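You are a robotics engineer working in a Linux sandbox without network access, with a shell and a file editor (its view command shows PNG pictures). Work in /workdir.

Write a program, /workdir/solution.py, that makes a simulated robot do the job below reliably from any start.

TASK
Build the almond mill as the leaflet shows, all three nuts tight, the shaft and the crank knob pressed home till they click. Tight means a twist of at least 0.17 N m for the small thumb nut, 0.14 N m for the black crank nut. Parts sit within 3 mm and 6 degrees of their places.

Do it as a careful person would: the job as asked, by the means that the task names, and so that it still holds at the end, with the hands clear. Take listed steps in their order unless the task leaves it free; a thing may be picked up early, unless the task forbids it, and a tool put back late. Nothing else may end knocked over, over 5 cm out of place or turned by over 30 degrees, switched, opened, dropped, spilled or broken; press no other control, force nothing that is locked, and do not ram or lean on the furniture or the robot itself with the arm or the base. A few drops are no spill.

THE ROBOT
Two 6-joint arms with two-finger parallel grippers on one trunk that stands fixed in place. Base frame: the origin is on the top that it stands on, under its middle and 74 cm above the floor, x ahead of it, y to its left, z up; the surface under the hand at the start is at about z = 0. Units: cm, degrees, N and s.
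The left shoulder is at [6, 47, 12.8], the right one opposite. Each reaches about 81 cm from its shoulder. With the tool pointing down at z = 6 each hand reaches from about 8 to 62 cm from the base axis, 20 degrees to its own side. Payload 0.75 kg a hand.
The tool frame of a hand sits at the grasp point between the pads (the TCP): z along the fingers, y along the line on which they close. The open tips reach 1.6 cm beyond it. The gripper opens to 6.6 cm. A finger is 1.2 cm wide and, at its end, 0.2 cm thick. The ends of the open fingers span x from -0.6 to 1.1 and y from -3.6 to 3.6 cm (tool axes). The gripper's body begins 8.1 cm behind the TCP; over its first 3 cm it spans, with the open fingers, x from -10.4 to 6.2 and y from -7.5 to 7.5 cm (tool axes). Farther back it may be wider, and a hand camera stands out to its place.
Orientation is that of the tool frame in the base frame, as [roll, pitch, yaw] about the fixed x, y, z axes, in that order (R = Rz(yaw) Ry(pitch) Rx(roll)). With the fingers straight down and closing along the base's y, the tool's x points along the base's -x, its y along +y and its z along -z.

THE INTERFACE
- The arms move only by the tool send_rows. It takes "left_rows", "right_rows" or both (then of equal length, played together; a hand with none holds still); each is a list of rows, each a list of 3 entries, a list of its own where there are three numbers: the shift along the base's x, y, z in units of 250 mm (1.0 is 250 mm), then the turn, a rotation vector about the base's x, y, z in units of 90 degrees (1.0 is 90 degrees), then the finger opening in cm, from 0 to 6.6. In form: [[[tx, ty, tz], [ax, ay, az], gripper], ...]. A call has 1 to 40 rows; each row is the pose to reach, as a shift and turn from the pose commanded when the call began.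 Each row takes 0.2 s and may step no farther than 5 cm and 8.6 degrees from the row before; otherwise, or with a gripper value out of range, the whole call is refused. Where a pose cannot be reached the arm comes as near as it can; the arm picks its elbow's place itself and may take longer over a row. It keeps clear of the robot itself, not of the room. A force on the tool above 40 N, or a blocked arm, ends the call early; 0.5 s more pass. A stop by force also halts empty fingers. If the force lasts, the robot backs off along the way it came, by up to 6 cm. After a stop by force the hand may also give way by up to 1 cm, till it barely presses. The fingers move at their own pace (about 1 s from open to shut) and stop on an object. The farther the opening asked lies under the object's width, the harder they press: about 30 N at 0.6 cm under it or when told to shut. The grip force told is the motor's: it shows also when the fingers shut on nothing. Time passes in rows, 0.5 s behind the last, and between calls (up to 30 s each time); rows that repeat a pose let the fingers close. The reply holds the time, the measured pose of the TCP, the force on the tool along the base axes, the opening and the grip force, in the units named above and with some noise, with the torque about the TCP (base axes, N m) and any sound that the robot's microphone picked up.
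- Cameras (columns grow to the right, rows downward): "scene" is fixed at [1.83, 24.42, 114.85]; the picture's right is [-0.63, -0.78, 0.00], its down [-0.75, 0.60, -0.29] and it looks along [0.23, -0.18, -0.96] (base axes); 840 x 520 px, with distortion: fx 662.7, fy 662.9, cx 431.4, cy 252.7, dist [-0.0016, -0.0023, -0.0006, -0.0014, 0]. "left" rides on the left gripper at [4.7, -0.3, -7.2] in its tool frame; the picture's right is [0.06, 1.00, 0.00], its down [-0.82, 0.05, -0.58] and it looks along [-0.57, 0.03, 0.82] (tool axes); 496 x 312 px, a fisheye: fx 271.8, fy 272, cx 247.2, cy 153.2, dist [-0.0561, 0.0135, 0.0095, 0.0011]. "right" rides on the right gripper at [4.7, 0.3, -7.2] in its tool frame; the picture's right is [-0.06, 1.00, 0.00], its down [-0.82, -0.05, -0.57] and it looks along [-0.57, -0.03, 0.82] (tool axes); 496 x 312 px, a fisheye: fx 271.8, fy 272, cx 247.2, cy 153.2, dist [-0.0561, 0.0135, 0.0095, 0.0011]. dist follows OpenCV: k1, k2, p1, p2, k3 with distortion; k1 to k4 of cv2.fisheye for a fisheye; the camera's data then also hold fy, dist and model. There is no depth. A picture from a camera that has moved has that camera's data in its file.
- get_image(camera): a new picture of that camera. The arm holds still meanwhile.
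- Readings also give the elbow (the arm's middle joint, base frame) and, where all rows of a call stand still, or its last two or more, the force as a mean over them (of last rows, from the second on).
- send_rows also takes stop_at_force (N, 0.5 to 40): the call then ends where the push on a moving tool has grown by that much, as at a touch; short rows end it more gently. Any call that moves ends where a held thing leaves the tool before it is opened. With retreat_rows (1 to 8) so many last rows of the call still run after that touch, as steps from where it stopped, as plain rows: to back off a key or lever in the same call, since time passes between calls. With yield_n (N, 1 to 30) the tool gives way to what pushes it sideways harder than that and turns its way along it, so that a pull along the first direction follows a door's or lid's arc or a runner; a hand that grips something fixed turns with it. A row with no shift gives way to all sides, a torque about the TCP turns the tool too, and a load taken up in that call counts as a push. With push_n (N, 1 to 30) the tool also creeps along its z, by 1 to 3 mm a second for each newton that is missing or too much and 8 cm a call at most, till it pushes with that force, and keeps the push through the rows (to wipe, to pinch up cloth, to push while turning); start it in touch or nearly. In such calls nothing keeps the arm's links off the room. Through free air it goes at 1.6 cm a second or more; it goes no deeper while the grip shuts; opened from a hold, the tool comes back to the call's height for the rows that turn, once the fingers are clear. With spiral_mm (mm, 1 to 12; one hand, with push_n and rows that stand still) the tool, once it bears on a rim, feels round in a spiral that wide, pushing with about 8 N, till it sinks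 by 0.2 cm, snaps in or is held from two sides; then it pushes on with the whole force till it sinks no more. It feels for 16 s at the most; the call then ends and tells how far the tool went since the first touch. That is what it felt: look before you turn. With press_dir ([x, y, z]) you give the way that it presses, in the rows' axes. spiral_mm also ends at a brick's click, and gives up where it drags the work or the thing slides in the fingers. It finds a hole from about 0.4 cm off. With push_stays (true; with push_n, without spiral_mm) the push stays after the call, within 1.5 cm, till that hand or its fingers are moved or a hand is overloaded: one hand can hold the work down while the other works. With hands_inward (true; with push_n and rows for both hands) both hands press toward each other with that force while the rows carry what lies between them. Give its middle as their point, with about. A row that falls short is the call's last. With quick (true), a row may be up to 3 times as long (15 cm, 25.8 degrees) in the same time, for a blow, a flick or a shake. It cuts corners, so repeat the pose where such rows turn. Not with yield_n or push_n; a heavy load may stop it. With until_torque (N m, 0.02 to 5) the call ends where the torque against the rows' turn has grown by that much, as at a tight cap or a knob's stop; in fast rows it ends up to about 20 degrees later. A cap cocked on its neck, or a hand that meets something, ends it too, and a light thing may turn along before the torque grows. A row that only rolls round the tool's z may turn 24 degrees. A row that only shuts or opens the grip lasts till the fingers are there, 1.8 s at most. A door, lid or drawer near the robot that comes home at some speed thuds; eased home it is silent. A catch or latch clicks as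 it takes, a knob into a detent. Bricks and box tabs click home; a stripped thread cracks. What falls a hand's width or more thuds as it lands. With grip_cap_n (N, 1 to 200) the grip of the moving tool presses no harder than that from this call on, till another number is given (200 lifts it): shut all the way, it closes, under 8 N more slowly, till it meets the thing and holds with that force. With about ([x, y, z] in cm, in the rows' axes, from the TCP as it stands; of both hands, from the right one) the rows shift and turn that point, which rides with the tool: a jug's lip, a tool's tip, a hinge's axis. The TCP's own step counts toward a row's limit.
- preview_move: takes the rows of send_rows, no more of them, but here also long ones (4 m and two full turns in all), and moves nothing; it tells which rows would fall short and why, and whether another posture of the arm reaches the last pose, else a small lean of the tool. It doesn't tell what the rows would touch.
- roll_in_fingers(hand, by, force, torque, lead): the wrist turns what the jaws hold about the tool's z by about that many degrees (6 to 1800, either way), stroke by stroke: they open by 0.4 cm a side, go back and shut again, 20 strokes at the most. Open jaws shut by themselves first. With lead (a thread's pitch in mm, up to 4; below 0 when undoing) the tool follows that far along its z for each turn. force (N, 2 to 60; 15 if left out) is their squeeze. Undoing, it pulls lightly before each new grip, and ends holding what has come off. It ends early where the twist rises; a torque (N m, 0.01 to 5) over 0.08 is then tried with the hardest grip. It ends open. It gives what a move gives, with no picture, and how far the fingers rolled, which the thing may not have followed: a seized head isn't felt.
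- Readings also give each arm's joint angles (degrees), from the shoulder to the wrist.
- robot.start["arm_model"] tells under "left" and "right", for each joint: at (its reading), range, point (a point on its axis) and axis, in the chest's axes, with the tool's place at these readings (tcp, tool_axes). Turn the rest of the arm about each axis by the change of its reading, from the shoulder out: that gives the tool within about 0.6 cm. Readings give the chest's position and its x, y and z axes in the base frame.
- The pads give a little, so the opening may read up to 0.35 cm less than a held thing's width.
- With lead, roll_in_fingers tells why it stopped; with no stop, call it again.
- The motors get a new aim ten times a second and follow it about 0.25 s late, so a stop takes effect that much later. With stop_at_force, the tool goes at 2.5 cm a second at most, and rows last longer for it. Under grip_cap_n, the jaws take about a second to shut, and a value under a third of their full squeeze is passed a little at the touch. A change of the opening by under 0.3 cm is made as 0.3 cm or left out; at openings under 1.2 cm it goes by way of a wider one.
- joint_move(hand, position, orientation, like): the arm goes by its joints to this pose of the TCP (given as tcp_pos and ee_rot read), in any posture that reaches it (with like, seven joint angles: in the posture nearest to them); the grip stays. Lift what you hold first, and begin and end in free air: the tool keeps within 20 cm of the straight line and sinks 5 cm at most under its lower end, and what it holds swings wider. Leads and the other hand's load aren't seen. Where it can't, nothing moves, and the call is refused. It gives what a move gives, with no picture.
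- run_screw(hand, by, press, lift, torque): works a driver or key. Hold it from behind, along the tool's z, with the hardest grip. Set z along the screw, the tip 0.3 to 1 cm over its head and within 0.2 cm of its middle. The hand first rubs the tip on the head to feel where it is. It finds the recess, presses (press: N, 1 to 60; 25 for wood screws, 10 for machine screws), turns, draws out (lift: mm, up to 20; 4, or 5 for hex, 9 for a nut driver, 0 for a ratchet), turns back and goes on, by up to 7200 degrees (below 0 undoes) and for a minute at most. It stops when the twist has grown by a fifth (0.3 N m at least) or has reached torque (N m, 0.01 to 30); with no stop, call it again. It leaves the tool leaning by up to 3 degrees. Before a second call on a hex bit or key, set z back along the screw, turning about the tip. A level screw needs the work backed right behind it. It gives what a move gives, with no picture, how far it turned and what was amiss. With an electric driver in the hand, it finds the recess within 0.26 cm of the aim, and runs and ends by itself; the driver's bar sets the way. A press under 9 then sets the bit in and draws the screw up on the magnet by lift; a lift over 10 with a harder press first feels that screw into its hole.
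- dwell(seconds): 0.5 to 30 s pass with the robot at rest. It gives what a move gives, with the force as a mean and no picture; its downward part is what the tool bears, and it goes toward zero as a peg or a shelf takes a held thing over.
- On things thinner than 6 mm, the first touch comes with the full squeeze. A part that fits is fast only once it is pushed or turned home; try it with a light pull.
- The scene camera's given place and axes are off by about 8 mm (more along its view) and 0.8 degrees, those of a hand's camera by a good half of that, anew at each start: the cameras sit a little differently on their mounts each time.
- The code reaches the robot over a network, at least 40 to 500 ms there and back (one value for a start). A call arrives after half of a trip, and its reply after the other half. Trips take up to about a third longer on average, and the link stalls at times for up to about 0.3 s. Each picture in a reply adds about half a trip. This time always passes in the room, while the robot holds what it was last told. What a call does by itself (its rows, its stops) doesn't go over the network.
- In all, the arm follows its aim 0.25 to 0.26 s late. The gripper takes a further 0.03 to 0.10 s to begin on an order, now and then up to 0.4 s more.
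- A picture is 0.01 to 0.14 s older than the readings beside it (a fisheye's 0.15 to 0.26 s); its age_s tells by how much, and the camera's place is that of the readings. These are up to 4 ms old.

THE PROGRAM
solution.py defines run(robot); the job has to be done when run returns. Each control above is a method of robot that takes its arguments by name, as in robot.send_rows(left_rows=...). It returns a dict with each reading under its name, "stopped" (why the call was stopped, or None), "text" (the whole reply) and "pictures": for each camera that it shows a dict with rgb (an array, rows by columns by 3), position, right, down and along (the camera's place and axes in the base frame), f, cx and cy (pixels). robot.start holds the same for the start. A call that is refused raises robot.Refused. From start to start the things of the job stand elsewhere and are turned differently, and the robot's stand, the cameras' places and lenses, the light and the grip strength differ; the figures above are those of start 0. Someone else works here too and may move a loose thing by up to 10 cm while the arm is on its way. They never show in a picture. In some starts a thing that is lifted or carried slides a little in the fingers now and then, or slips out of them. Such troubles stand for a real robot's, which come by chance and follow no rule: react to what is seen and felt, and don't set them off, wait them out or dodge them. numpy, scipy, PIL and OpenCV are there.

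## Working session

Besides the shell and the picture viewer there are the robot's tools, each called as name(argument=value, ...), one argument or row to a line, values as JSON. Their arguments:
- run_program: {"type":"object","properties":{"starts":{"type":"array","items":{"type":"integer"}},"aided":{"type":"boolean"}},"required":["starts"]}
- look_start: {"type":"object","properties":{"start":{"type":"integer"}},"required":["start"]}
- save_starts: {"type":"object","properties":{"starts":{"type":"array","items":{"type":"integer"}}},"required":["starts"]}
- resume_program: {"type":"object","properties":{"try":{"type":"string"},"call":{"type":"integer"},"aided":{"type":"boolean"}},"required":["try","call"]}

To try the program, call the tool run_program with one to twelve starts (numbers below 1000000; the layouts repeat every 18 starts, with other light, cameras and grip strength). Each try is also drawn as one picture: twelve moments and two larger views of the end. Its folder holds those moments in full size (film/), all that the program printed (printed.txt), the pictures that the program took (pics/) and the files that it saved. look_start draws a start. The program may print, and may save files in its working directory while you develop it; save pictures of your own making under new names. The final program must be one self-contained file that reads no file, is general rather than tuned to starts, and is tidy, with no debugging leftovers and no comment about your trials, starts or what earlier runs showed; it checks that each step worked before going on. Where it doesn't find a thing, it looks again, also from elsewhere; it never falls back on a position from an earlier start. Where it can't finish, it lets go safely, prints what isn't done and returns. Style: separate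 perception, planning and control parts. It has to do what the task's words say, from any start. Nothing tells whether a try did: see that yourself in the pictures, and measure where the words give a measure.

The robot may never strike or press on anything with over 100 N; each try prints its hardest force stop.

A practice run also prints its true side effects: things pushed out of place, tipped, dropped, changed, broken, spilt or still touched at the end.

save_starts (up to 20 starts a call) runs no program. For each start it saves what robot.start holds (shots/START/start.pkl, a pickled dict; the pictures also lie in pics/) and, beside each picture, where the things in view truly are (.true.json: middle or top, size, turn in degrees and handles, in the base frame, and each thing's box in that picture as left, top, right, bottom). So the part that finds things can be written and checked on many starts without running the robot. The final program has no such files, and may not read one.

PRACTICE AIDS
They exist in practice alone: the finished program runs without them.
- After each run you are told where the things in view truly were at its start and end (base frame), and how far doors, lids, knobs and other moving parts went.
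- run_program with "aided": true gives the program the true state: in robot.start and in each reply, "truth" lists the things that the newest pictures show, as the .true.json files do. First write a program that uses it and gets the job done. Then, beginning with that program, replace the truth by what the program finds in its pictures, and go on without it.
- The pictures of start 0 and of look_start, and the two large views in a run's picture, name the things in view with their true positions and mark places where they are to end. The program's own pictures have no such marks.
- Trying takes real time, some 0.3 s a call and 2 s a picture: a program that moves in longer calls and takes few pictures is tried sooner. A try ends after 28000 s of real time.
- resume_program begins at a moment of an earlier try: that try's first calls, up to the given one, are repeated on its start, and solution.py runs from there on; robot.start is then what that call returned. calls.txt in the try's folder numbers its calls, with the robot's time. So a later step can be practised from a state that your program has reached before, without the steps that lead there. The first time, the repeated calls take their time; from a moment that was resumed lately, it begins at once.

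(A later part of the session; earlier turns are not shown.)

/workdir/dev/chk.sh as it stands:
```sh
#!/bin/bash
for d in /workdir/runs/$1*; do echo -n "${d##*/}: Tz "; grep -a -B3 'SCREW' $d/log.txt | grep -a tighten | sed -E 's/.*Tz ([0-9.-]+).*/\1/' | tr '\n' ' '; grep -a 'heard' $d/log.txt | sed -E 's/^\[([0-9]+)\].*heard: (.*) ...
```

run_program(
  starts=[108,109,110,111,112,113,118,121,124,125],
)

```text
start 108: the program ran to its end; ended at 2316 s after 1372 calls; force stops 0; side effects: none; picture: runs/048_start108/film.png
truly, at the start (base frame, cm): mill base middle [35.1, 9.7, 4.5], turned -81.0 degrees; side panel middle [40.6, 26.5, 2.9], turned -90.0 degrees; side panel middle [44.6, 26.5, 2.9], turned -90.0 degrees; side panel middle [48.6, 26.5, 2.9], turned -90.0 degrees; meal drawer middle [14.6, 11.1, 2.4], turned -176.0 degrees; green deck plate middle [44.7, 48.4, 1.1], turned -112.0 degrees; cone burr middle [42.8, -15.3, 1.1], turned -162.0 degrees; ring burr middle [15.8, -8.7, 1.1], turned -176.0 degrees; feed worm middle [24.7, -25.8, 1.1], turned -54.0 degrees; copper hopper middle [53.8, -20.3, 2.4], turned 97.0 degrees; black bridge middle [39.4, -25.7, 0.7], turned 146.0 degrees; brass bush middle [49.2, 7.3, 0.8], turned 128.0 degrees; mill crank middle [13.9, -1.2, 1.1], turned 178.0 degrees; copper spacer middle [18.5, -27.5, 0.4], turned 46.0 degrees; small thumb nut middle [12.6, 36.4, 0.8], turned -168.0 degrees; small thumb nut middle [22.8, 31.7, 0.8], turned -32.0 degrees
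truly, at the end (base frame, cm): mill base middle [35.1, 9.7, 4.5], turned -81.0 degrees; side panel middle [36.0, 4.5, 4.1], turned 9.0 degrees; meal drawer middle [33.6, 9.4, 4.0], turned -81.0 degrees; green deck plate middle [35.2, 9.6, 7.7], turned 99.0 degrees; cone burr middle [35.2, 9.6, 9.3], turned -119.0 degrees; ring burr middle [35.2, 9.6, 8.7], turned -154.0 degrees; feed worm middle [35.2, 9.6, 11.4], turned -1.0 degrees; copper hopper middle [35.2, 9.5, 11.2], turned -105.0 degrees; black bridge middle [35.1, 9.6, 13.8], turned -81.0 degrees; brass bush middle [35.2, 9.7, 14.5], turned 119.0 degrees; mill crank middle [35.7, 6.3, 16.2], turned -81.0 degrees; small thumb nut middle [28.8, 14.3, 8.3], turned 170.0 degrees; small thumb nut middle [41.4, 5.1, 8.3], turned 13.0 degrees; mill shaft middle [35.2, 9.6, 12.7], turned 170.0 degrees; black crank nut middle [35.2, 9.6, 18.0], turned -150.0 degrees; crank knob middle [36.2, 2.7, 17.6], turned 131.0 degrees
Setback: the meal drawer is not where it should be.
The mill is built: three nuts felt tight, shaft and knob heard to click.

start 109: the program ran to its end; ended at 2569 s after 1397 calls; force stops 0; side effects: none; picture: runs/048_start109/film.png
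truly, at the start (base frame, cm): mill base middle [27.7, 12.8, 4.5], turned -75.0 degrees; side panel middle [40.6, 26.5, 2.9], turned -90.0 degrees; side panel middle [44.6, 26.5, 2.9], turned -90.0 degrees; side panel middle [48.6, 26.5, 2.9], turned -90.0 degrees; meal drawer middle [24.3, 35.3, 2.4], turned 2.0 degrees; green deck plate middle [45.1, 49.9, 1.1], turned -162.0 degrees; cone burr middle [11.3, 8.7, 1.1], turned -105.0 degrees; ring burr middle [20.5, -3.9, 1.1], turned -61.0 degrees; feed worm middle [31.2, -16.0, 1.1], turned -91.0 degrees; copper hopper middle [54.1, -21.6, 2.4], turned 99.0 degrees; black bridge middle [39.8, -8.1, 0.7], turned 112.0 degrees; brass bush middle [47.4, 11.1, 0.8], turned 48.0 degrees; mill crank middle [24.0, -15.9, 1.1], turned -75.0 degrees; copper spacer middle [42.0, 13.3, 0.4], turned -62.0 degrees; small thumb nut middle [33.6, 27.7, 0.8], turned 126.0 degrees; small thumb nut middle [7.9, 15.0, 0.8], turned 90.0 degrees
truly, at the end (base frame, cm): mill base middle [27.8, 12.8, 4.5], turned -75.0 degrees; side panel middle [29.1, 7.6, 4.1], turned 15.0 degrees; side panel middle [26.3, 18.0, 4.1], turned 15.0 degrees; meal drawer middle [26.2, 12.4, 4.0], turned -75.0 degrees; green deck plate middle [27.8, 12.8, 7.7], turned 105.0 degrees; cone burr middle [27.7, 12.8, 9.3], turned -84.0 degrees; ring burr middle [27.7, 12.8, 8.7], turned -45.0 degrees; feed worm middle [27.8, 12.8, 11.4], turned -60.0 degrees; copper hopper middle [27.7, 12.8, 11.2], turned -146.0 degrees; black bridge middle [27.7, 12.8, 13.8], turned 105.0 degrees; brass bush middle [27.8, 12.8, 14.5], turned 33.0 degrees; mill crank middle [28.7, 9.6, 16.2], turned -74.0 degrees; small thumb nut middle [21.0, 16.7, 8.3], turned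 46.0 degrees; small thumb nut middle [34.5, 9.0, 8.3], turned 80.0 degrees; mill shaft middle [27.8, 12.8, 12.7], turned 159.0 degrees; black crank nut middle [27.8, 12.8, 18.0], turned -50.0 degrees
The mill is built: three nuts felt tight, shaft and knob heard to click.

start 110: the program ran to its end; ended at 2041 s after 1365 calls; force stops 0; side effects: none; picture: runs/048_start110/film.png
truly, at the start (base frame, cm): mill base middle [34.6, 10.0, 4.5], turned -90.0 degrees; side panel middle [40.6, 26.5, 2.9], turned -90.0 degrees; side panel middle [44.6, 26.5, 2.9], turned -90.0 degrees; side panel middle [48.6, 26.5, 2.9], turned -90.0 degrees; meal drawer middle [17.4, 17.6, 2.4], turned -96.0 degrees; green deck plate middle [30.9, 42.5, 1.1], turned 41.0 degrees; cone burr middle [62.0, -15.7, 1.1], turned -97.0 degrees; ring burr middle [35.7, -13.4, 1.1], turned -131.0 degrees; feed worm middle [29.8, 28.2, 1.1], turned 140.0 degrees; copper hopper middle [45.5, -16.4, 2.4], turned -90.0 degrees; black bridge middle [23.9, -7.5, 0.7], turned 97.0 degrees; brass bush middle [39.8, -4.4, 0.8], turned -18.0 degrees; mill crank middle [14.8, -19.8, 1.1], turned 49.0 degrees; copper spacer middle [9.9, 8.4, 0.4], turned 90.0 degrees; small thumb nut middle [47.1, 10.3, 0.8], turned 16.0 degrees; small thumb nut middle [47.5, 37.6, 0.8], turned -22.0 degrees
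truly, at the end (base frame, cm): mill base middle [34.6, 10.0, 4.5], turned -90.0 degrees; side panel middle [34.5, 4.6, 4.1], turned 0.0 degrees; meal drawer middle [33.1, 10.0, 4.0], turned -90.0 degrees; green deck plate middle [34.6, 9.9, 7.7], turned -90.0 degrees; cone burr middle [34.7, 9.9, 9.3], turned 98.0 degrees; ring burr middle [34.7, 9.8, 8.7], turned -86.0 degrees; feed worm middle [34.6, 10.0, 11.4], turned 125.0 degrees; copper hopper middle [34.7, 9.9, 11.2], turned 10.0 degrees; black bridge middle [34.6, 9.9, 13.8], turned 90.0 degrees; brass bush middle [34.6, 10.0, 14.5], turned 17.0 degrees; mill crank middle [34.6, 6.6, 16.2], turned -90.0 degrees; small thumb nut middle [29.1, 15.5, 8.3], turned 106.0 degrees; small thumb nut middle [40.1, 4.5, 8.3], turned -101.0 degrees; mill shaft middle [34.6, 9.9, 12.7], turned -172.0 degrees; black crank nut middle [34.6, 9.9, 18.0], turned -33.0 degrees; crank knob middle [34.6, 3.0, 17.6], turned -156.0 degrees
The mill is built: three nuts felt tight, shaft and knob heard to click.

start 111: the program ran to its end; ended at 2194 s after 1534 calls; force stops 0; side effects: none; picture: runs/048_start111/film.png
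truly, at the start (base frame, cm): mill base middle [30.9, 4.2, 4.5], turned -162.0 degrees; side panel middle [35.6, 21.5, 2.9], turned -90.0 degrees; side panel middle [39.6, 21.5, 2.9], turned -90.0 degrees; side panel middle [43.6, 21.5, 2.9], turned -90.0 degrees; meal drawer middle [11.0, 22.2, 2.4], turned -95.0 degrees; green deck plate middle [43.2, 35.1, 1.1], turned -87.0 degrees; cone burr middle [17.4, -0.2, 1.1], turned 30.0 degrees; ring burr middle [10.5, -0.8, 1.1], turned -8.0 degrees; feed worm middle [33.2, -8.8, 1.1], turned 19.0 degrees; copper hopper middle [36.3, -29.9, 2.4], turned -93.0 degrees; black bridge middle [24.3, -31.7, 0.7], turned -111.0 degrees; brass bush middle [8.5, -15.2, 0.8], turned -84.0 degrees; mill crank middle [22.2, -13.5, 1.1], turned -116.0 degrees; copper spacer middle [28.7, -16.2, 0.4], turned 139.0 degrees; small thumb nut middle [4.1, 32.5, 0.8], turned 174.0 degrees; small thumb nut middle [24.6, 21.2, 0.8], turned -159.0 degrees
truly, at the end (base frame, cm): mill base middle [28.7, 7.0, 4.5], turned -163.0 degrees; side panel middle [30.4, 1.9, 4.1], turned 17.0 degrees; side panel middle [23.7, 5.4, 4.1], turned -73.0 degrees; meal drawer middle [28.3, 8.4, 4.0], turned -163.0 degrees; green deck plate middle [28.7, 6.9, 7.7], turned -163.0 degrees; cone burr middle [28.7, 6.9, 9.3], turned 49.0 degrees; ring burr middle [28.7, 6.9, 8.7], turned -96.0 degrees; feed worm middle [28.7, 6.8, 11.4], turned 55.0 degrees; copper hopper middle [28.6, 6.8, 11.2], turned -31.0 degrees; black bridge middle [28.7, 6.9, 13.8], turned 17.0 degrees; brass bush middle [28.7, 6.9, 14.5], turned -81.0 degrees; mill crank middle [25.5, 5.9, 16.2], turned -163.0 degrees; copper spacer middle [28.7, 6.9, 16.8], turned -147.0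 degrees; small thumb nut middle [32.4, 13.8, 8.3], turned -80.0 degrees; small thumb nut middle [25.1, 0.1, 8.3], turned 166.0 degrees; mill shaft middle [28.7, 6.9, 12.7], turned -138.0 degrees
The mill is built: three nuts felt tight, shaft and knob heard to click.

start 112: the program ran to its end; ended at 2070 s after 1388 calls; force stops 0; side effects: none; picture: runs/048_start112/film.png
truly, at the start (base frame, cm): mill base middle [27.8, 5.7, 4.5], turned -88.0 degrees; side panel middle [35.6, 21.5, 2.9], turned -90.0 degrees; side panel middle [39.6, 21.5, 2.9], turned -90.0 degrees; side panel middle [43.6, 21.5, 2.9], turned -90.0 degrees; meal drawer middle [19.4, 23.1, 2.4], turned 87.0 degrees; green deck plate middle [40.7, 36.4, 1.1], turned 6.0 degrees; cone burr middle [40.4, 7.4, 1.1], turned -62.0 degrees; ring burr middle [30.3, 23.0, 1.1], turned 172.0 degrees; feed worm middle [15.5, -5.2, 1.1], turned -17.0 degrees; copper hopper middle [39.4, -19.5, 2.4], turned 31.0 degrees; black bridge middle [15.6, -27.2, 0.7], turned -58.0 degrees; brass bush middle [29.4, -6.4, 0.8], turned -63.0 degrees; mill crank middle [3.8, -10.6, 1.1], turned -1.0 degrees; copper spacer middle [18.8, -17.4, 0.4], turned -8.0 degrees; small thumb nut middle [3.5, 14.8, 0.8], turned -130.0 degrees; small thumb nut middle [27.2, 41.9, 0.8], turned -25.0 degrees
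truly, at the end (base frame, cm): mill base middle [27.8, 5.7, 4.5], turned -88.0 degrees; side panel middle [28.0, 0.3, 4.1], turned 2.0 degrees; meal drawer middle [26.3, 5.6, 4.0], turned -88.0 degrees; green deck plate middle [27.9, 5.6, 7.7], turned -89.0 degrees; cone burr middle [27.9, 5.6, 9.3], turned -105.0 degrees; ring burr middle [27.8, 5.6, 8.7], turned 158.0 degrees; feed worm middle [27.9, 5.7, 11.4], turned 11.0 degrees; copper hopper middle [27.8, 5.5, 11.2], turned 140.0 degrees; black bridge middle [27.8, 5.6, 13.8], turned -88.0 degrees; brass bush middle [27.8, 5.6, 14.5], turned 97.0 degrees; mill crank middle [27.9, 2.2, 16.2], turned -89.0 degrees; small thumb nut middle [22.2, 11.0, 8.3], turned -147.0 degrees; small thumb nut middle [33.5, 0.3, 8.3], turned -87.0 degrees; mill shaft middle [27.9, 5.6, 12.7], turned -150.0 degrees; black crank nut middle [27.9, 5.6, 18.0], turned -27.0 degrees; crank knob middle [28.0, -1.4, 17.6], turned 55.0 degrees
The mill is built: three nuts felt tight, shaft and knob heard to click.

start 113: the program ran to its end; ended at 2368 s after 1507 calls; force stops 0; side effects: none; picture: runs/048_start113/film.png
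truly, at the start (base frame, cm): mill base middle [33.3, 9.8, 4.5], turned -95.0 degrees; side panel middle [40.6, 26.5, 2.9], turned -90.0 degrees; side panel middle [44.6, 26.5, 2.9], turned -90.0 degrees; side panel middle [48.6, 26.5, 2.9], turned -90.0 degrees; meal drawer middle [24.5, 25.9, 2.4], turned -92.0 degrees; green deck plate middle [47.7, 48.2, 1.1], turned 177.0 degrees; cone burr middle [46.2, 10.2, 1.1], turned -61.0 degrees; ring burr middle [22.6, -5.1, 1.1], turned 13.0 degrees; feed worm middle [13.8, 8.4, 1.1], turned -108.0 degrees; copper hopper middle [46.8, -18.4, 2.4], turned 1.0 degrees; black bridge middle [9.5, -9.3, 0.7], turned 163.0 degrees; brass bush middle [45.2, 1.4, 0.8], turned 155.0 degrees; mill crank middle [13.0, 1.5, 1.1], turned 30.0 degrees; copper spacer middle [20.7, -21.2, 0.4], turned -160.0 degrees; small thumb nut middle [9.3, 28.7, 0.8], turned -67.0 degrees; small thumb nut middle [19.4, 46.1, 0.8], turned -45.0 degrees
truly, at the end (base frame, cm): mill base middle [33.3, 9.8, 4.5], turned -95.0 degrees; side panel middle [32.7, 4.5, 4.1], turned -5.0 degrees; meal drawer middle [31.7, 10.0, 4.0], turned -95.0 degrees; green deck plate middle [33.4, 9.7, 7.7], turned 85.0 degrees; cone burr middle [33.4, 9.7, 9.3], turned -72.0 degrees; ring burr middle [33.4, 9.7, 8.7], turned 34.0 degrees; feed worm middle [33.4, 9.7, 11.4], turned -74.0 degrees; copper hopper middle [33.4, 9.7, 11.2], turned 12.0 degrees; black bridge middle [33.3, 9.7, 13.8], turned -95.0 degrees; brass bush middle [33.4, 9.8, 14.5], turned -159.0 degrees; mill crank middle [33.1, 6.4, 16.2], turned -95.0 degrees; small thumb nut middle [28.3, 15.8, 8.3], turned -59.0 degrees; small thumb nut middle [38.3, 3.9, 8.3], turned -119.0 degrees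; mill shaft middle [33.4, 9.7, 12.7], turned 144.0 degrees; black crank nut middle [33.4, 9.7, 18.0], turned 100.0 degrees; crank knob middle [32.8, 2.8, 17.6], turned -151.0 degrees
Setback: the left arm was stopped: stopped in row 5 (left hand): the held thing left the tool; the commanded pose is now the measured one.
Setback: the left arm was stopped: stopped in row 5 (left hand): the held thing left the tool; the commanded pose is now the measured one.
The mill is built: three nuts felt tight, shaft and knob heard to click.

start 118: the program ran to its end; ended at 2279 s after 1288 calls; force stops 0; side effects: none; picture: runs/048_start118/film.png
truly, at the start (base frame, cm): mill base middle [32.9, 10.9, 4.5], turned -83.0 degrees; side panel middle [40.6, 26.5, 2.9], turned -90.0 degrees; side panel middle [44.6, 26.5, 2.9], turned -90.0 degrees; side panel middle [48.6, 26.5, 2.9], turned -90.0 degrees; meal drawer middle [25.0, -4.1, 2.4], turned 88.0 degrees; green deck plate middle [41.0, 48.2, 1.1], turned 83.0 degrees; cone burr middle [13.0, 2.0, 1.1], turned -76.0 degrees; ring burr middle [46.9, 15.4, 1.1], turned 110.0 degrees; feed worm middle [47.1, -15.2, 1.1], turned -4.0 degrees; copper hopper middle [37.8, -19.9, 2.4], turned -115.0 degrees; black bridge middle [23.2, -22.9, 0.7], turned -136.0 degrees; brass bush middle [18.9, 15.3, 0.8], turned -161.0 degrees; mill crank middle [12.9, 8.0, 1.1], turned -12.0 degrees; copper spacer middle [7.4, -11.8, 0.4], turned -171.0 degrees; small thumb nut middle [25.3, 23.9, 0.8], turned -36.0 degrees; small thumb nut middle [22.2, 46.4, 0.8], turned -159.0 degrees
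truly, at the end (base frame, cm): mill base middle [32.9, 10.9, 4.5], turned -83.0 degrees; side panel middle [33.5, 5.6, 4.1], turned 6.0 degrees; meal drawer middle [31.4, 10.6, 4.0], turned -83.0 degrees; green deck plate middle [33.0, 10.8, 7.7], turned -83.0 degrees; cone burr middle [33.0, 10.8, 9.3], turned -54.0 degrees; ring burr middle [32.9, 10.7, 8.7], turned 86.0 degrees; feed worm middle [32.9, 10.8, 11.4], turned 48.0 degrees; copper hopper middle [32.9, 10.7, 11.2], turned -34.0 degrees; black bridge middle [33.0, 10.8, 13.8], turned -83.0 degrees; brass bush middle [33.0, 10.8, 14.5], turned -76.0 degrees; mill crank middle [33.4, 7.5, 16.2], turned -82.0 degrees; small thumb nut middle [39.0, 6.1, 8.3], turned -64.0 degrees; small thumb nut middle [26.8, 15.7, 8.3], turned 129.0 degrees; mill shaft middle [33.0, 10.8, 12.7], turned 148.0 degrees; black crank nut middle [33.0, 10.8, 18.0], turned -160.0 degrees; crank knob middle [33.9, 3.9, 17.6], turned 141.0 degrees
The mill is built: three nuts felt tight, shaft and knob heard to click.

start 121: the program ran to its end; ended at 2354 s after 1434 calls; force stops 0; side effects: none; picture: runs/048_start121/film.png
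truly, at the start (base frame, cm): mill base middle [37.8, 9.0, 4.5], turned -3.0 degrees; side panel middle [40.6, 26.5, 2.9], turned -90.0 degrees; side panel middle [44.6, 26.5, 2.9], turned -90.0 degrees; side panel middle [48.6, 26.5, 2.9], turned -90.0 degrees; meal drawer middle [9.2, 19.2, 2.4], turned 48.0 degrees; green deck plate middle [39.5, 47.7, 1.1], turned -7.0 degrees; cone burr middle [41.2, -17.3, 1.1], turned 21.0 degrees; ring burr middle [21.6, 16.6, 1.1], turned 78.0 degrees; feed worm middle [23.5, -2.9, 1.1], turned 119.0 degrees; copper hopper middle [34.4, -5.8, 2.4], turned -87.0 degrees; black bridge middle [50.3, -24.3, 0.7], turned -143.0 degrees; brass bush middle [26.3, 5.7, 0.8], turned -170.0 degrees; mill crank middle [11.3, -13.8, 1.1], turned 16.0 degrees; copper spacer middle [18.2, 7.9, 0.4], turned -102.0 degrees; small thumb nut middle [62.1, 35.1, 0.8], turned -102.0 degrees; small thumb nut middle [26.9, 30.4, 0.8], turned 125.0 degrees
truly, at the end (base frame, cm): mill base middle [36.3, 12.5, 4.5], turned -6.0 degrees; side panel middle [31.1, 13.0, 4.1], turned -96.0 degrees; meal drawer middle [36.1, 10.8, 4.0], turned -7.0 degrees; green deck plate middle [36.4, 12.5, 7.7], turned -6.0 degrees; cone burr middle [36.4, 12.4, 9.3], turned 75.0 degrees; ring burr middle [36.5, 12.4, 8.7], turned 85.0 degrees; feed worm middle [36.4, 12.5, 11.4], turned 151.0 degrees; copper hopper middle [36.4, 12.4, 11.2], turned -79.0 degrees; black bridge middle [36.4, 12.5, 13.8], turned -6.0 degrees; brass bush middle [36.3, 12.5, 14.5], turned -135.0 degrees; mill crank middle [39.7, 12.2, 16.2], turned -5.0 degrees; copper spacer middle [36.4, 12.5, 16.8], turned -79.0 degrees; small thumb nut middle [30.3, 7.6, 8.3], turned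 91.0 degrees; small thumb nut middle [42.4, 17.3, 8.3], turned 110.0 degrees; mill shaft middle [36.4, 12.5, 12.7], turned -164.0 degrees; black crank nut middle [36.4, 12.5, 18.0], turned -141.0 degrees
The mill is built: three nuts felt tight, shaft and knob heard to click.

start 124: the program ran to its end; ended at 2097 s after 1405 calls; force stops 0; side effects: none; picture: runs/048_start124/film.png
truly, at the start (base frame, cm): mill base middle [34.6, 10.0, 4.5], turned -90.0 degrees; side panel middle [40.6, 26.5, 2.9], turned -90.0 degrees; side panel middle [44.6, 26.5, 2.9], turned -90.0 degrees; side panel middle [48.6, 26.5, 2.9], turned -90.0 degrees; meal drawer middle [12.7, 26.4, 2.4], turned 77.0 degrees; green deck plate middle [43.1, 47.7, 1.1], turned 161.0 degrees; cone burr middle [58.2, -14.1, 1.1], turned -152.0 degrees; ring burr middle [19.2, -1.8, 1.1], turned -68.0 degrees; feed worm middle [48.2, 5.5, 1.1], turned 87.0 degrees; copper hopper middle [41.2, -12.7, 2.4], turned -176.0 degrees; black bridge middle [21.7, 12.9, 0.7], turned 106.0 degrees; brass bush middle [33.3, -10.1, 0.8], turned -10.0 degrees; mill crank middle [37.5, -2.0, 1.1], turned -16.0 degrees; copper spacer middle [25.8, -26.2, 0.4], turned 163.0 degrees; small thumb nut middle [28.2, 23.9, 0.8], turned 5.0 degrees; small thumb nut middle [14.3, 37.1, 0.8], turned 52.0 degrees
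truly, at the end (base frame, cm): mill base middle [34.6, 10.0, 4.5], turned -90.0 degrees; side panel middle [34.5, 4.7, 4.1], turned 0.0 degrees; meal drawer middle [33.1, 10.0, 4.0], turned -90.0 degrees; green deck plate middle [34.7, 9.9, 7.7], turned 90.0 degrees; cone burr middle [34.7, 9.9, 9.3], turned 56.0 degrees; ring burr middle [34.7, 9.9, 8.7], turned -37.0 degrees; feed worm middle [34.7, 9.9, 11.4], turned 117.0 degrees; copper hopper middle [34.7, 9.8, 11.2], turned -53.0 degrees; black bridge middle [34.7, 9.9, 13.8], turned 90.0 degrees; brass bush middle [34.7, 9.9, 14.5], turned 43.0 degrees; mill crank middle [34.7, 6.6, 16.2], turned -90.0 degrees; small thumb nut middle [29.1, 15.5, 8.3], turned 3.0 degrees; small thumb nut middle [40.1, 4.5, 8.3], turned 34.0 degrees; mill shaft middle [34.7, 9.9, 12.7], turned -134.0 degrees; black crank nut middle [34.7, 9.9, 18.0], turned 165.0 degrees; crank knob middle [34.7, 2.9, 17.6], turned 164.0 degrees
Setback: the small thumb nut is not where it should be.
The mill is built: three nuts felt tight, shaft and knob heard to click.

start 125: the program ran to its end; ended at 2098 s after 1080 calls; force stops 0; side effects: none; picture: runs/048_start125/film.png
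truly, at the start (base frame, cm): mill base middle [35.5, 19.3, 4.5], turned -2.0 degrees; side panel middle [40.6, 36.5, 2.9], turned -90.0 degrees; side panel middle [44.6, 36.5, 2.9], turned -90.0 degrees; side panel middle [48.6, 36.5, 2.9], turned -90.0 degrees; meal drawer middle [35.9, 56.0, 2.4], turned -103.0 degrees; green deck plate middle [56.8, 53.9, 1.1], turned -73.0 degrees; cone burr middle [37.7, -9.2, 1.1], turned -81.0 degrees; ring burr middle [29.5, -6.1, 1.1], turned 37.0 degrees; feed worm middle [8.3, 32.8, 1.1], turned -6.0 degrees; copper hopper middle [48.7, -9.7, 2.4], turned -114.0 degrees; black bridge middle [37.8, 3.3, 0.7], turned 1.0 degrees; brass bush middle [15.6, 10.8, 0.8], turned -145.0 degrees; mill crank middle [19.1, -8.9, 1.1], turned -51.0 degrees; copper spacer middle [24.5, 3.4, 0.4], turned -56.0 degrees; small thumb nut middle [24.8, 52.7, 0.8], turned -19.0 degrees; small thumb nut middle [30.2, 40.9, 0.8], turned 44.0 degrees
truly, at the end (base frame, cm): mill base middle [35.5, 19.3, 4.5], turned -2.0 degrees; side panel middle [35.6, 24.6, 4.1], turned -2.0 degrees; side panel middle [30.3, 19.4, 4.1], turned -92.0 degrees; meal drawer middle [35.4, 17.7, 4.0], turned -3.0 degrees; green deck plate middle [35.6, 19.2, 7.7], turned -2.0 degrees; cone burr middle [35.6, 19.3, 9.3], turned -23.0 degrees; ring burr middle [35.6, 19.3, 8.7], turned 80.0 degrees; feed worm middle [35.5, 19.2, 11.4], turned 15.0 degrees; copper hopper middle [34.5, 18.0, 11.6], turned 51.0 degrees; black bridge middle [37.8, 3.3, 0.7], turned 1.0 degrees; brass bush middle [15.6, 10.8, 0.8], turned -145.0 degrees; mill crank middle [19.1, -8.9, 1.1], turned -51.0 degrees; copper spacer middle [24.5, 3.4, 0.4], turned -56.0 degrees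; small thumb nut middle [29.8, 14.0, 8.3], turned 33.0 degrees; small thumb nut middle [41.2, 24.6, 8.3], turned 4.0 degrees; mill shaft middle [35.6, 19.2, 12.7], turned -91.0 degrees
Setback: the mill is not where it stood.
Setback: the brass bush was taken for the small thumb nut.
Setback: the brass bush was taken for the small thumb nut.
Setback: the left arm was stopped: stopped in row 1 (left hand): the held thing left the tool; the commanded pose is now the measured one.
Stopped: the copper hopper cannot be found. Not done: copper hopper, black bridge, brass bush, mill crank, copper spacer, black crank nut, crank knob.
```

```bash
cd /workdir/dev; ./chk.sh 048; grep -h RIVAL ../runs/048*/log.txt | awk '{printf "%s:%.2f ", $3, $(NF-2)-$NF}'; echo; grep -E "IDENT|GUESSES|RIVAL|SETBACK|MISSING" ../runs/048_start125/log.txt | cut -c1-170; grep -B8 "SETBACK the mill" ../runs/048_start125/log.txt | cut -c1-220;  n=$(grep -n "SETBACK the left" ../runs/048_start125/log.txt | cut -d: -f1); sed -n "$((n-40)),$((n+3))p" ../runs/048_start125/log.txt | cut -c1-230
```

```text
048_start108: Tz 0.43 0.37 0.38 708:snap 1363:snap  slips 0 [1371] END
048_start109: Tz 0.37 0.48 0.37 712:snap 1388:snap  slips 0 [1396] END
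048_start110: Tz 0.37 0.37 0.35 630:snap 1356:snap  slips 0 [1364] END
048_start111: Tz 0.44 0.44 0.35 723:snap 1525:snap  slips 0 [1533] END
048_start112: Tz 0.37 0.43 0.35 632:snap 1366:snap  slips 0 [1387] END
048_start113: Tz 0.41 0.38 0.35 806:snap 1485:snap  slips 2 [1506] END
048_start118: Tz 0.42 0.41 0.36 637:snap 1279:snap  slips 0 [1287] END
048_start121: Tz 0.44 0.40 0.50 722:snap 1425:snap  slips 0 [1433] END
048_start124: Tz 0.41 0.41 0.36 743:snap 1396:snap  slips 0 [1404] END
048_start125: Tz 0.38 0.37 697:snap 942:thud stopped in row 1 (lef  slips 1 [1079] GIVEUP the copper hopper cannot be found
small:-0.03 brass:0.22 brass:0.25 brass:0.39 black:0.18 black:0.21 brass:0.16 brass:0.09 black:0.16 brass:0.32 brass:0.23 black:0.28 black:0.28 brass:0.11 brass:0.22 brass:0.11 black:0.15 brass:0.20 brass:0.24 black:0.19 small:0.32 brass:0.25 brass:0.22 brass:0.25 brass:0.27 brass:0.28 black:0.19 brass:0.17 brass:0.34 brass:0.18 black:0.23 brass:0.18 brass:0.30 brass:0.32 black:0.24 black:0.29 brass:0.28 brass:0.21 brass:0.17 black:0.12 black:0.15 brass:0.04 brass:-0.06 brass:-0.27 black:0.19 black:0.32 
[40] MISSING [] 18
[209] SETBACK the mill is not where it stood
[230] IDENT meal drawer 3 0:0.70 [35.88 55.68  2.09] yaw -103.8 tilt 0.2 None
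[320] RIVAL brass bush own 0.60 other 0.56
[486] RIVAL brass bush own 0.55 other 0.61
[486] SETBACK the brass bush was taken for the small thumb nut
[501] RIVAL brass bush own 0.53 other 0.80
[501] SETBACK the brass bush was taken for the small thumb nut
[710] RIVAL black crank nut own 0.51 other 0.32
[738] RIVAL black crank nut own 0.64 other 0.32
[942] SETBACK the left arm was stopped: stopped in row 1 (left hand): the held thing left the tool; the commanded pose is now the measured one
[951] IDENT copper hopper 3 0:0.05 66:0.15 180:0.11 0:0.01 [17.96 -0.44  3.47] yaw -34.9 tilt 66.2 None
[955] GUESSES copper hopper 37.939038170119446 22.608799348575292 0.40 [36.86 10.59] 0.39 [29.78  8.56] 0.29 [28.8   5.11] 0.29 [27.25  7.17] None
[961] IDENT copper hopper 3 0:0.09 66:0.22 180:0.17 0:0.14 [38.18  8.19  3.48] yaw -79.8 tilt 65.7 None
[967] IDENT copper hopper 3 0:0.10 66:0.20 180:0.17 0:0.09 [32.44 10.78  3.5 ] yaw 80.6 tilt 65.8 None
[972] GUESSES copper hopper 12 0 0.33 [27.33 15.61] 0.25 [29.79  7.34] 0.21 [4.72 1.19] 0.18 [21.73 14.03] None
[977] GUESSES copper hopper 32 0 0.39 [34.92 10.95] 0.38 [36.29 10.37] 0.33 [38.08 11.02] 0.32 [31.72 10.57] None
[984] IDENT copper hopper 3 0:0.07 66:0.24 180:0.19 0:0.15 [37.78  8.6   3.45] yaw -76.5 tilt 66.1 None
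[990] IDENT copper hopper 3 0:0.08 66:0.22 180:0.19 0:0.13 [38.36  8.69  3.42] yaw -90.2 tilt 64.7 None
[994] GUESSES copper hopper 12 22 0.25 [15.34 36.87] 0.23 [13.87 33.61] 0.17 [21.35 12.09] 0.16 [22.39 15.46] None
[999] GUESSES copper hopper 12 -22 0.25 [  9.93 -36.13] 0.24 [ 24.35 -36.89] 0.23 [ 21.46 -37.28] 0.22 [ 24.31 -30.63] None
[1004] GUESSES copper hopper 32 22 0.43 [42.08  9.52] 0.37 [37.08 10.68] 0.37 [37.05 11.25] 0.37 [38.81  9.13] None
[1011] IDENT copper hopper 3 0:0.11 66:0.19 180:0.15 0:0.11 [39.41 10.3   3.43] yaw 96.3 tilt 66.1 None
[1017] IDENT copper hopper 3 0:0.14 66:0.21 180:0.16 0:0.13 [36.78 10.1   3.5 ] yaw 91.5 tilt 66.4 None
[1022] GUESSES copper hopper 32 -22 0.04 [ 38.25 -36.4 ] 0.04 [ 40.06 -26.67] 0.01 [ 45.8  -41.58] 0.01 [ 39.45 -34.63] None
[1026] GUESSES copper hopper 52 0 0.42 [35.06 10.98] 0.31 [35.6   9.84] 0.27 [38.57  9.6 ] 0.15 [38.93 -1.45] None
[1031] GUESSES copper hopper 12 42 0.26 [-5.42 56.21] 0.16 [-1.15 55.93] 0.01 [-3.95 32.05] 0.01 [-1.42 33.58] None
[1035] GUESSES copper hopper 52 22 0.49 [34.68  9.73] 0.47 [33.69  9.47] 0.45 [37.32  9.9 ] 0.38 [36.06  7.81] None
[1041] IDENT copper hopper 3 0:0.12 66:0.23 180:0.16 0:0.14 [36.8   7.92  3.49] yaw -86.1 tilt 66.2 None
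[1047] IDENT copper hopper 3 0:0.12 66:0.20 180:0.17 0:0.14 [35.67  6.53  3.49] yaw 162.6 tilt 66.3 None
[1053] IDENT copper hopper 3 0:0.10 66:0.22 180:0.15 0:0.10 [39.31  8.51  3.45] yaw -83.7 tilt 66.1 None
[1059] IDENT copper hopper 3 0:0.12 66:0.21 180:0.15 0:0.12 [38.51  8.29  3.45] yaw -90.9 tilt 66.2 None
[1063] GUESSES copper hopper 32 42 0.38 [18.25 45.76] 0.33 [19.56 44.1 ] 0.14 [23.03 44.37] None
[1069] IDENT copper hopper 3 0:0.12 66:0.25 180:0.19 0:0.13 [15.7  43.94  3.46] yaw -71.4 tilt 66.1 None
[1074] GUESSES copper hopper 52 -22 0.31 [ 54.65 -34.89] 0.26 [ 54.94 -41.02] 0.11 [ 48.11 -35.41] 0.07 [ 48.74 -37.92] None
[1079] GUESSES copper hopper 52 42 0.35 [38.22 29.63] 0.32 [38.42 32.45] 0.32 [34.87 28.48] None
[203]   go 0.13 lag 0.37 bear 1.8 miss [0.11 0.   0.02] err [-0.02  0.05  0.12 -0.26]
[204] STUCK [0.06 0.05 0.05 0.5 ] None
[205]    . send l 8  t 406.2 [36.15, 13.52, 12.83] F [1.4, 0.6, -5.1] Tz -0.04 w 0.7 33.2
[205]   go 6.50 lag -0.04 bear -6.4 miss [ 0.02 -0.05  0.13] err [-0.02  0.05  0.12 -0.26]
[206]    . send l 9  t 408.9 [36.19, 13.49, 12.7] F [0.6, -2.1, 2.4] Tz 0.08 w 0.7 32.9
[208]    . send l 22  t 414.7 [37.26, 13.5, 13.18] F [3.4, -5.7, 13.2] Tz -0.09 w 1.14 32.5
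[209] TRACK mill base sup 0.32 943 [0.03 0.1  0.1 ] [-0.    0.08 -0.24] [35.54 19.1   4.47] yaw -2.5 tilt 0.5 None
[209] TRACK mill base sup 0.30 830 [-0.03 -0.12 -0.12] [-0.03  0.03 -1.4 ] [35.48 18.88  4.25] yaw -3.7 tilt 0.5 None
[209] SETBACK the mill is not where it stood
[914]    . send r 3  t 1582.8 [20.15, 1.49, 7.12] F [-0.5, -1.2, 1.1] Tz 0.02 w 0.3 33.2
[914]   go 0.85 lag -0.06 bear -1.0 miss [0.05 0.04 0.12] err [ 0.06  0.03  0.14 -0.13]
[915]    . send r 3  t 1584.3 [20.14, 1.49, 6.76] F [-0.5, 1.8, 1.7] Tz -0.05 w 0.3 33.3
[915]   go 0.40 lag 0.04 bear 0.2 miss [ 0.04  0.02 -0.01] err [ 0.08  0.04  0.19 -0.15]
[916]    . send r 3  t 1585.8 [20.12, 1.48, 6.31] F [-0.4, 0.4, 1.7] Tz -0.04 w 0.3 33.3
[916]   go 0.00 lag -0.01 bear 0.0 miss [ 0.07  0.   -0.01] err [ 0.09  0.05  0.18 -0.14]
[917]    . send r 3  t 1587.2 [20.19, 1.48, 6.03] F [0.8, 1.5, 1.7] Tz -0.09 w 0.3 33.2
[917]   go -0.30 lag 0.01 bear 0.2 miss [ 0.03  0.07 -0.1 ] err [ 0.09  0.05  0.18 -0.14]
[918]    . send r 3  t 1588.6 [20.16, 1.47, 5.96] F [0.2, 0.1, 3.9] Tz -0.02 w 0.3 32.7
[918]   go -0.60 lag 0.24 bear 2.2 miss [ 0.05  0.03 -0.13] err [ 0.09  0.05  0.18 -0.14]
[919]    . send r 1  t 1589.7 [20.17, 1.47, 5.96] F [2.2, 4.8, 0.9] Tz 0.04 w 0.3 33.5
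[920]    . send r 2  t 1591.1 [20.16, 1.47, 5.96] F [0.7, 4.0, 0.3] Tz 0.0 w 1.29 0.0
[921]    . send r 6  t 1593.2 [20.15, 1.46, 10.16] F [-0.1, 1.0, -3.7] Tz -0.06 w 1.29 0.0
[921]   go 4.40 lag -0.21 bear -5.9 miss [-0.01  0.01  0.02] err [0. 0. 0. 0.]
[921] ===== copper hopper att 0>0 left cost 0.0 tilt 0 spot False
[922]    . send r 15  t 1597.3 [30.14, -35.68, 26.21] F [4.4, 2.0, 3.7] Tz 0.0 w 1.29 0.0
[923]    . send l 11  t 1600.3 [38.09, 23.19, 25.79] F [-6.8, 5.5, -4.3] Tz 0.05 w 6.57 0.1
[925]    . send l 16  t 1604.9 [38.33, 22.86, 25.81] F [0.2, 0.0, 0.3] Tz 0.09 w 6.57 0.0
[926] TRACK green deck plate sup 0.73 544 [-0.05  0.01 -0.  ] [-0.03 -0.04  0.06] [35.47 18.95  7.41] yaw -2.2 tilt 0.2 None
[927]    . send l 20  t 1610.5 [20.59, 3.1, 9.17] F [1.5, -1.3, 2.7] Tz -0.05 w 6.57 0.1
[928] SEEN copper hopper 1 sup 0.87 375 [-0.03 -0.14  0.  ] [15.97  1.86  2.4 ] yaw -75.0 tilt 0.0 None
[929]    . send l 17  t 1615.4 [20.65, 2.84, 9.32] F [1.0, -0.6, 2.9] Tz 0.06 w 6.57 0.0
[930]    . send l 1  t 1617.0 [20.61, 2.87, 8.77] F [0.4, -1.1, 2.5] Tz 0.08 w 1.99 0.1
[931]    . send l 4  t 1618.6 [20.56, 2.95, 7.57] F [0.0, -1.5, 2.4] Tz -0.07 w 1.99 0.1
[931]   go 1.35 lag 0.05 bear 0.1 miss [ 0.04 -0.05 -0.16] err [0. 0. 0. 0.]
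[932]    . send l 3  t 1620.0 [20.61, 3.0, 6.97] F [1.0, -1.5, 2.4] Tz 0.02 w 1.99 0.0
[932]   go 0.90 lag -0.11 bear 0.1 miss [-0.02  0.03  0.17] err [ 0.02 -0.03 -0.09  0.03]
[933]    . send l 3  t 1621.5 [20.59, 3.03, 6.65] F [0.1, -1.9, 2.7] Tz -0.08 w 1.99 0.1
[933]   go 0.45 lag 0.02 bear 0.4 miss [-0.06  0.02  0.17] err [ 0.01 -0.02 -0.03 -0.01]
[934] SEEN copper hopper 2 sup 0.83 875 [-0.01 -0.02  0.02] [15.97  1.85  2.42] yaw -75.0 tilt 0.1 None
[935]    . send l 3  t 1623.5 [20.58, 3.02, 6.17] F [0.2, -0.8, 3.0] Tz -0.05 w 1.99 0.1
[935]   go 0.00 lag -0.03 bear 0.5 miss [-0.07  0.02  0.17] err [-0.   -0.01  0.02 -0.  ]
[936]    . send l 2 {'grip_cap_n': 200} t 1625.0 [20.56, 3.04, 6.08] F [1.5, -3.0, 4.8] Tz 0.08 w 0.17 33.4
[937]    . send l 1  t 1626.0 [20.56, 3.04, 6.08] F [0.2, -1.6, 5.1] Tz 0.1 w 0.17 33.0
[938] GRIPPED copper hopper w 0.17 sup 0.81 491 tilt 0.2 moved [ 0.1   0.01 -0.01] d [-0.01  0.01 -0.12]
[939]    . send l 5  t 1628.5 [20.58, 3.13, 9.36] F [0.7, 1.6, -5.2] Tz 0.01 w 0.17 33.1
[939]   go 3.50 lag -0.23 bear -7.8 miss [-0.08  0.    0.01] err [0. 0. 0. 0.]
[940]    . send l 20  t 1633.4 [37.94, 23.1, 26.59] F [8.1, -6.3, 3.1] Tz -0.08 w 0.17 33.1
[941] HELD copper hopper w 0.17 sup [0.18 0.46 0.27] took 1 same [0.   0.02 0.  ] slid 1.31 swung -6.6 [35.41 18.97 21.61] yaw -32.4 tilt 0.2 None
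[942]    . send l 10  t 1635.6 [38.02, 23.09, 26.5] F [2.4, -2.6, 1.1] Tz -0.01 w 0.0 25.9 heard: thud stopped in row 1 (left hand): the held thing left the tool; the commanded pose is now the measured one
[942] SETBACK the left arm was stopped: stopped in row 1 (left hand): the held thing left the tool; the commanded pose is now the measured one
[943]    . send l 2  t 1637.0 [38.01, 23.1, 26.5] F [1.5, -1.5, 1.8] Tz -0.01 w 1.2 0.0
[944]    . send l 7  t 1639.3 [37.98, 23.1, 30.31] F [-7.1, 5.5, -6.9] Tz 0.05 w 1.2 0.0
[945]    . join l 0 {'position': [37.93485726136402, 23.111228118074983, 31.133503006568972], 'orientation': [177.92708671004482, 0.9860982184579942, 148.3351485662482], 'like': [37.9, 11.2, 0.0, 61.0, -2.4, 108.7, 5.5]} t 1640.3 
```

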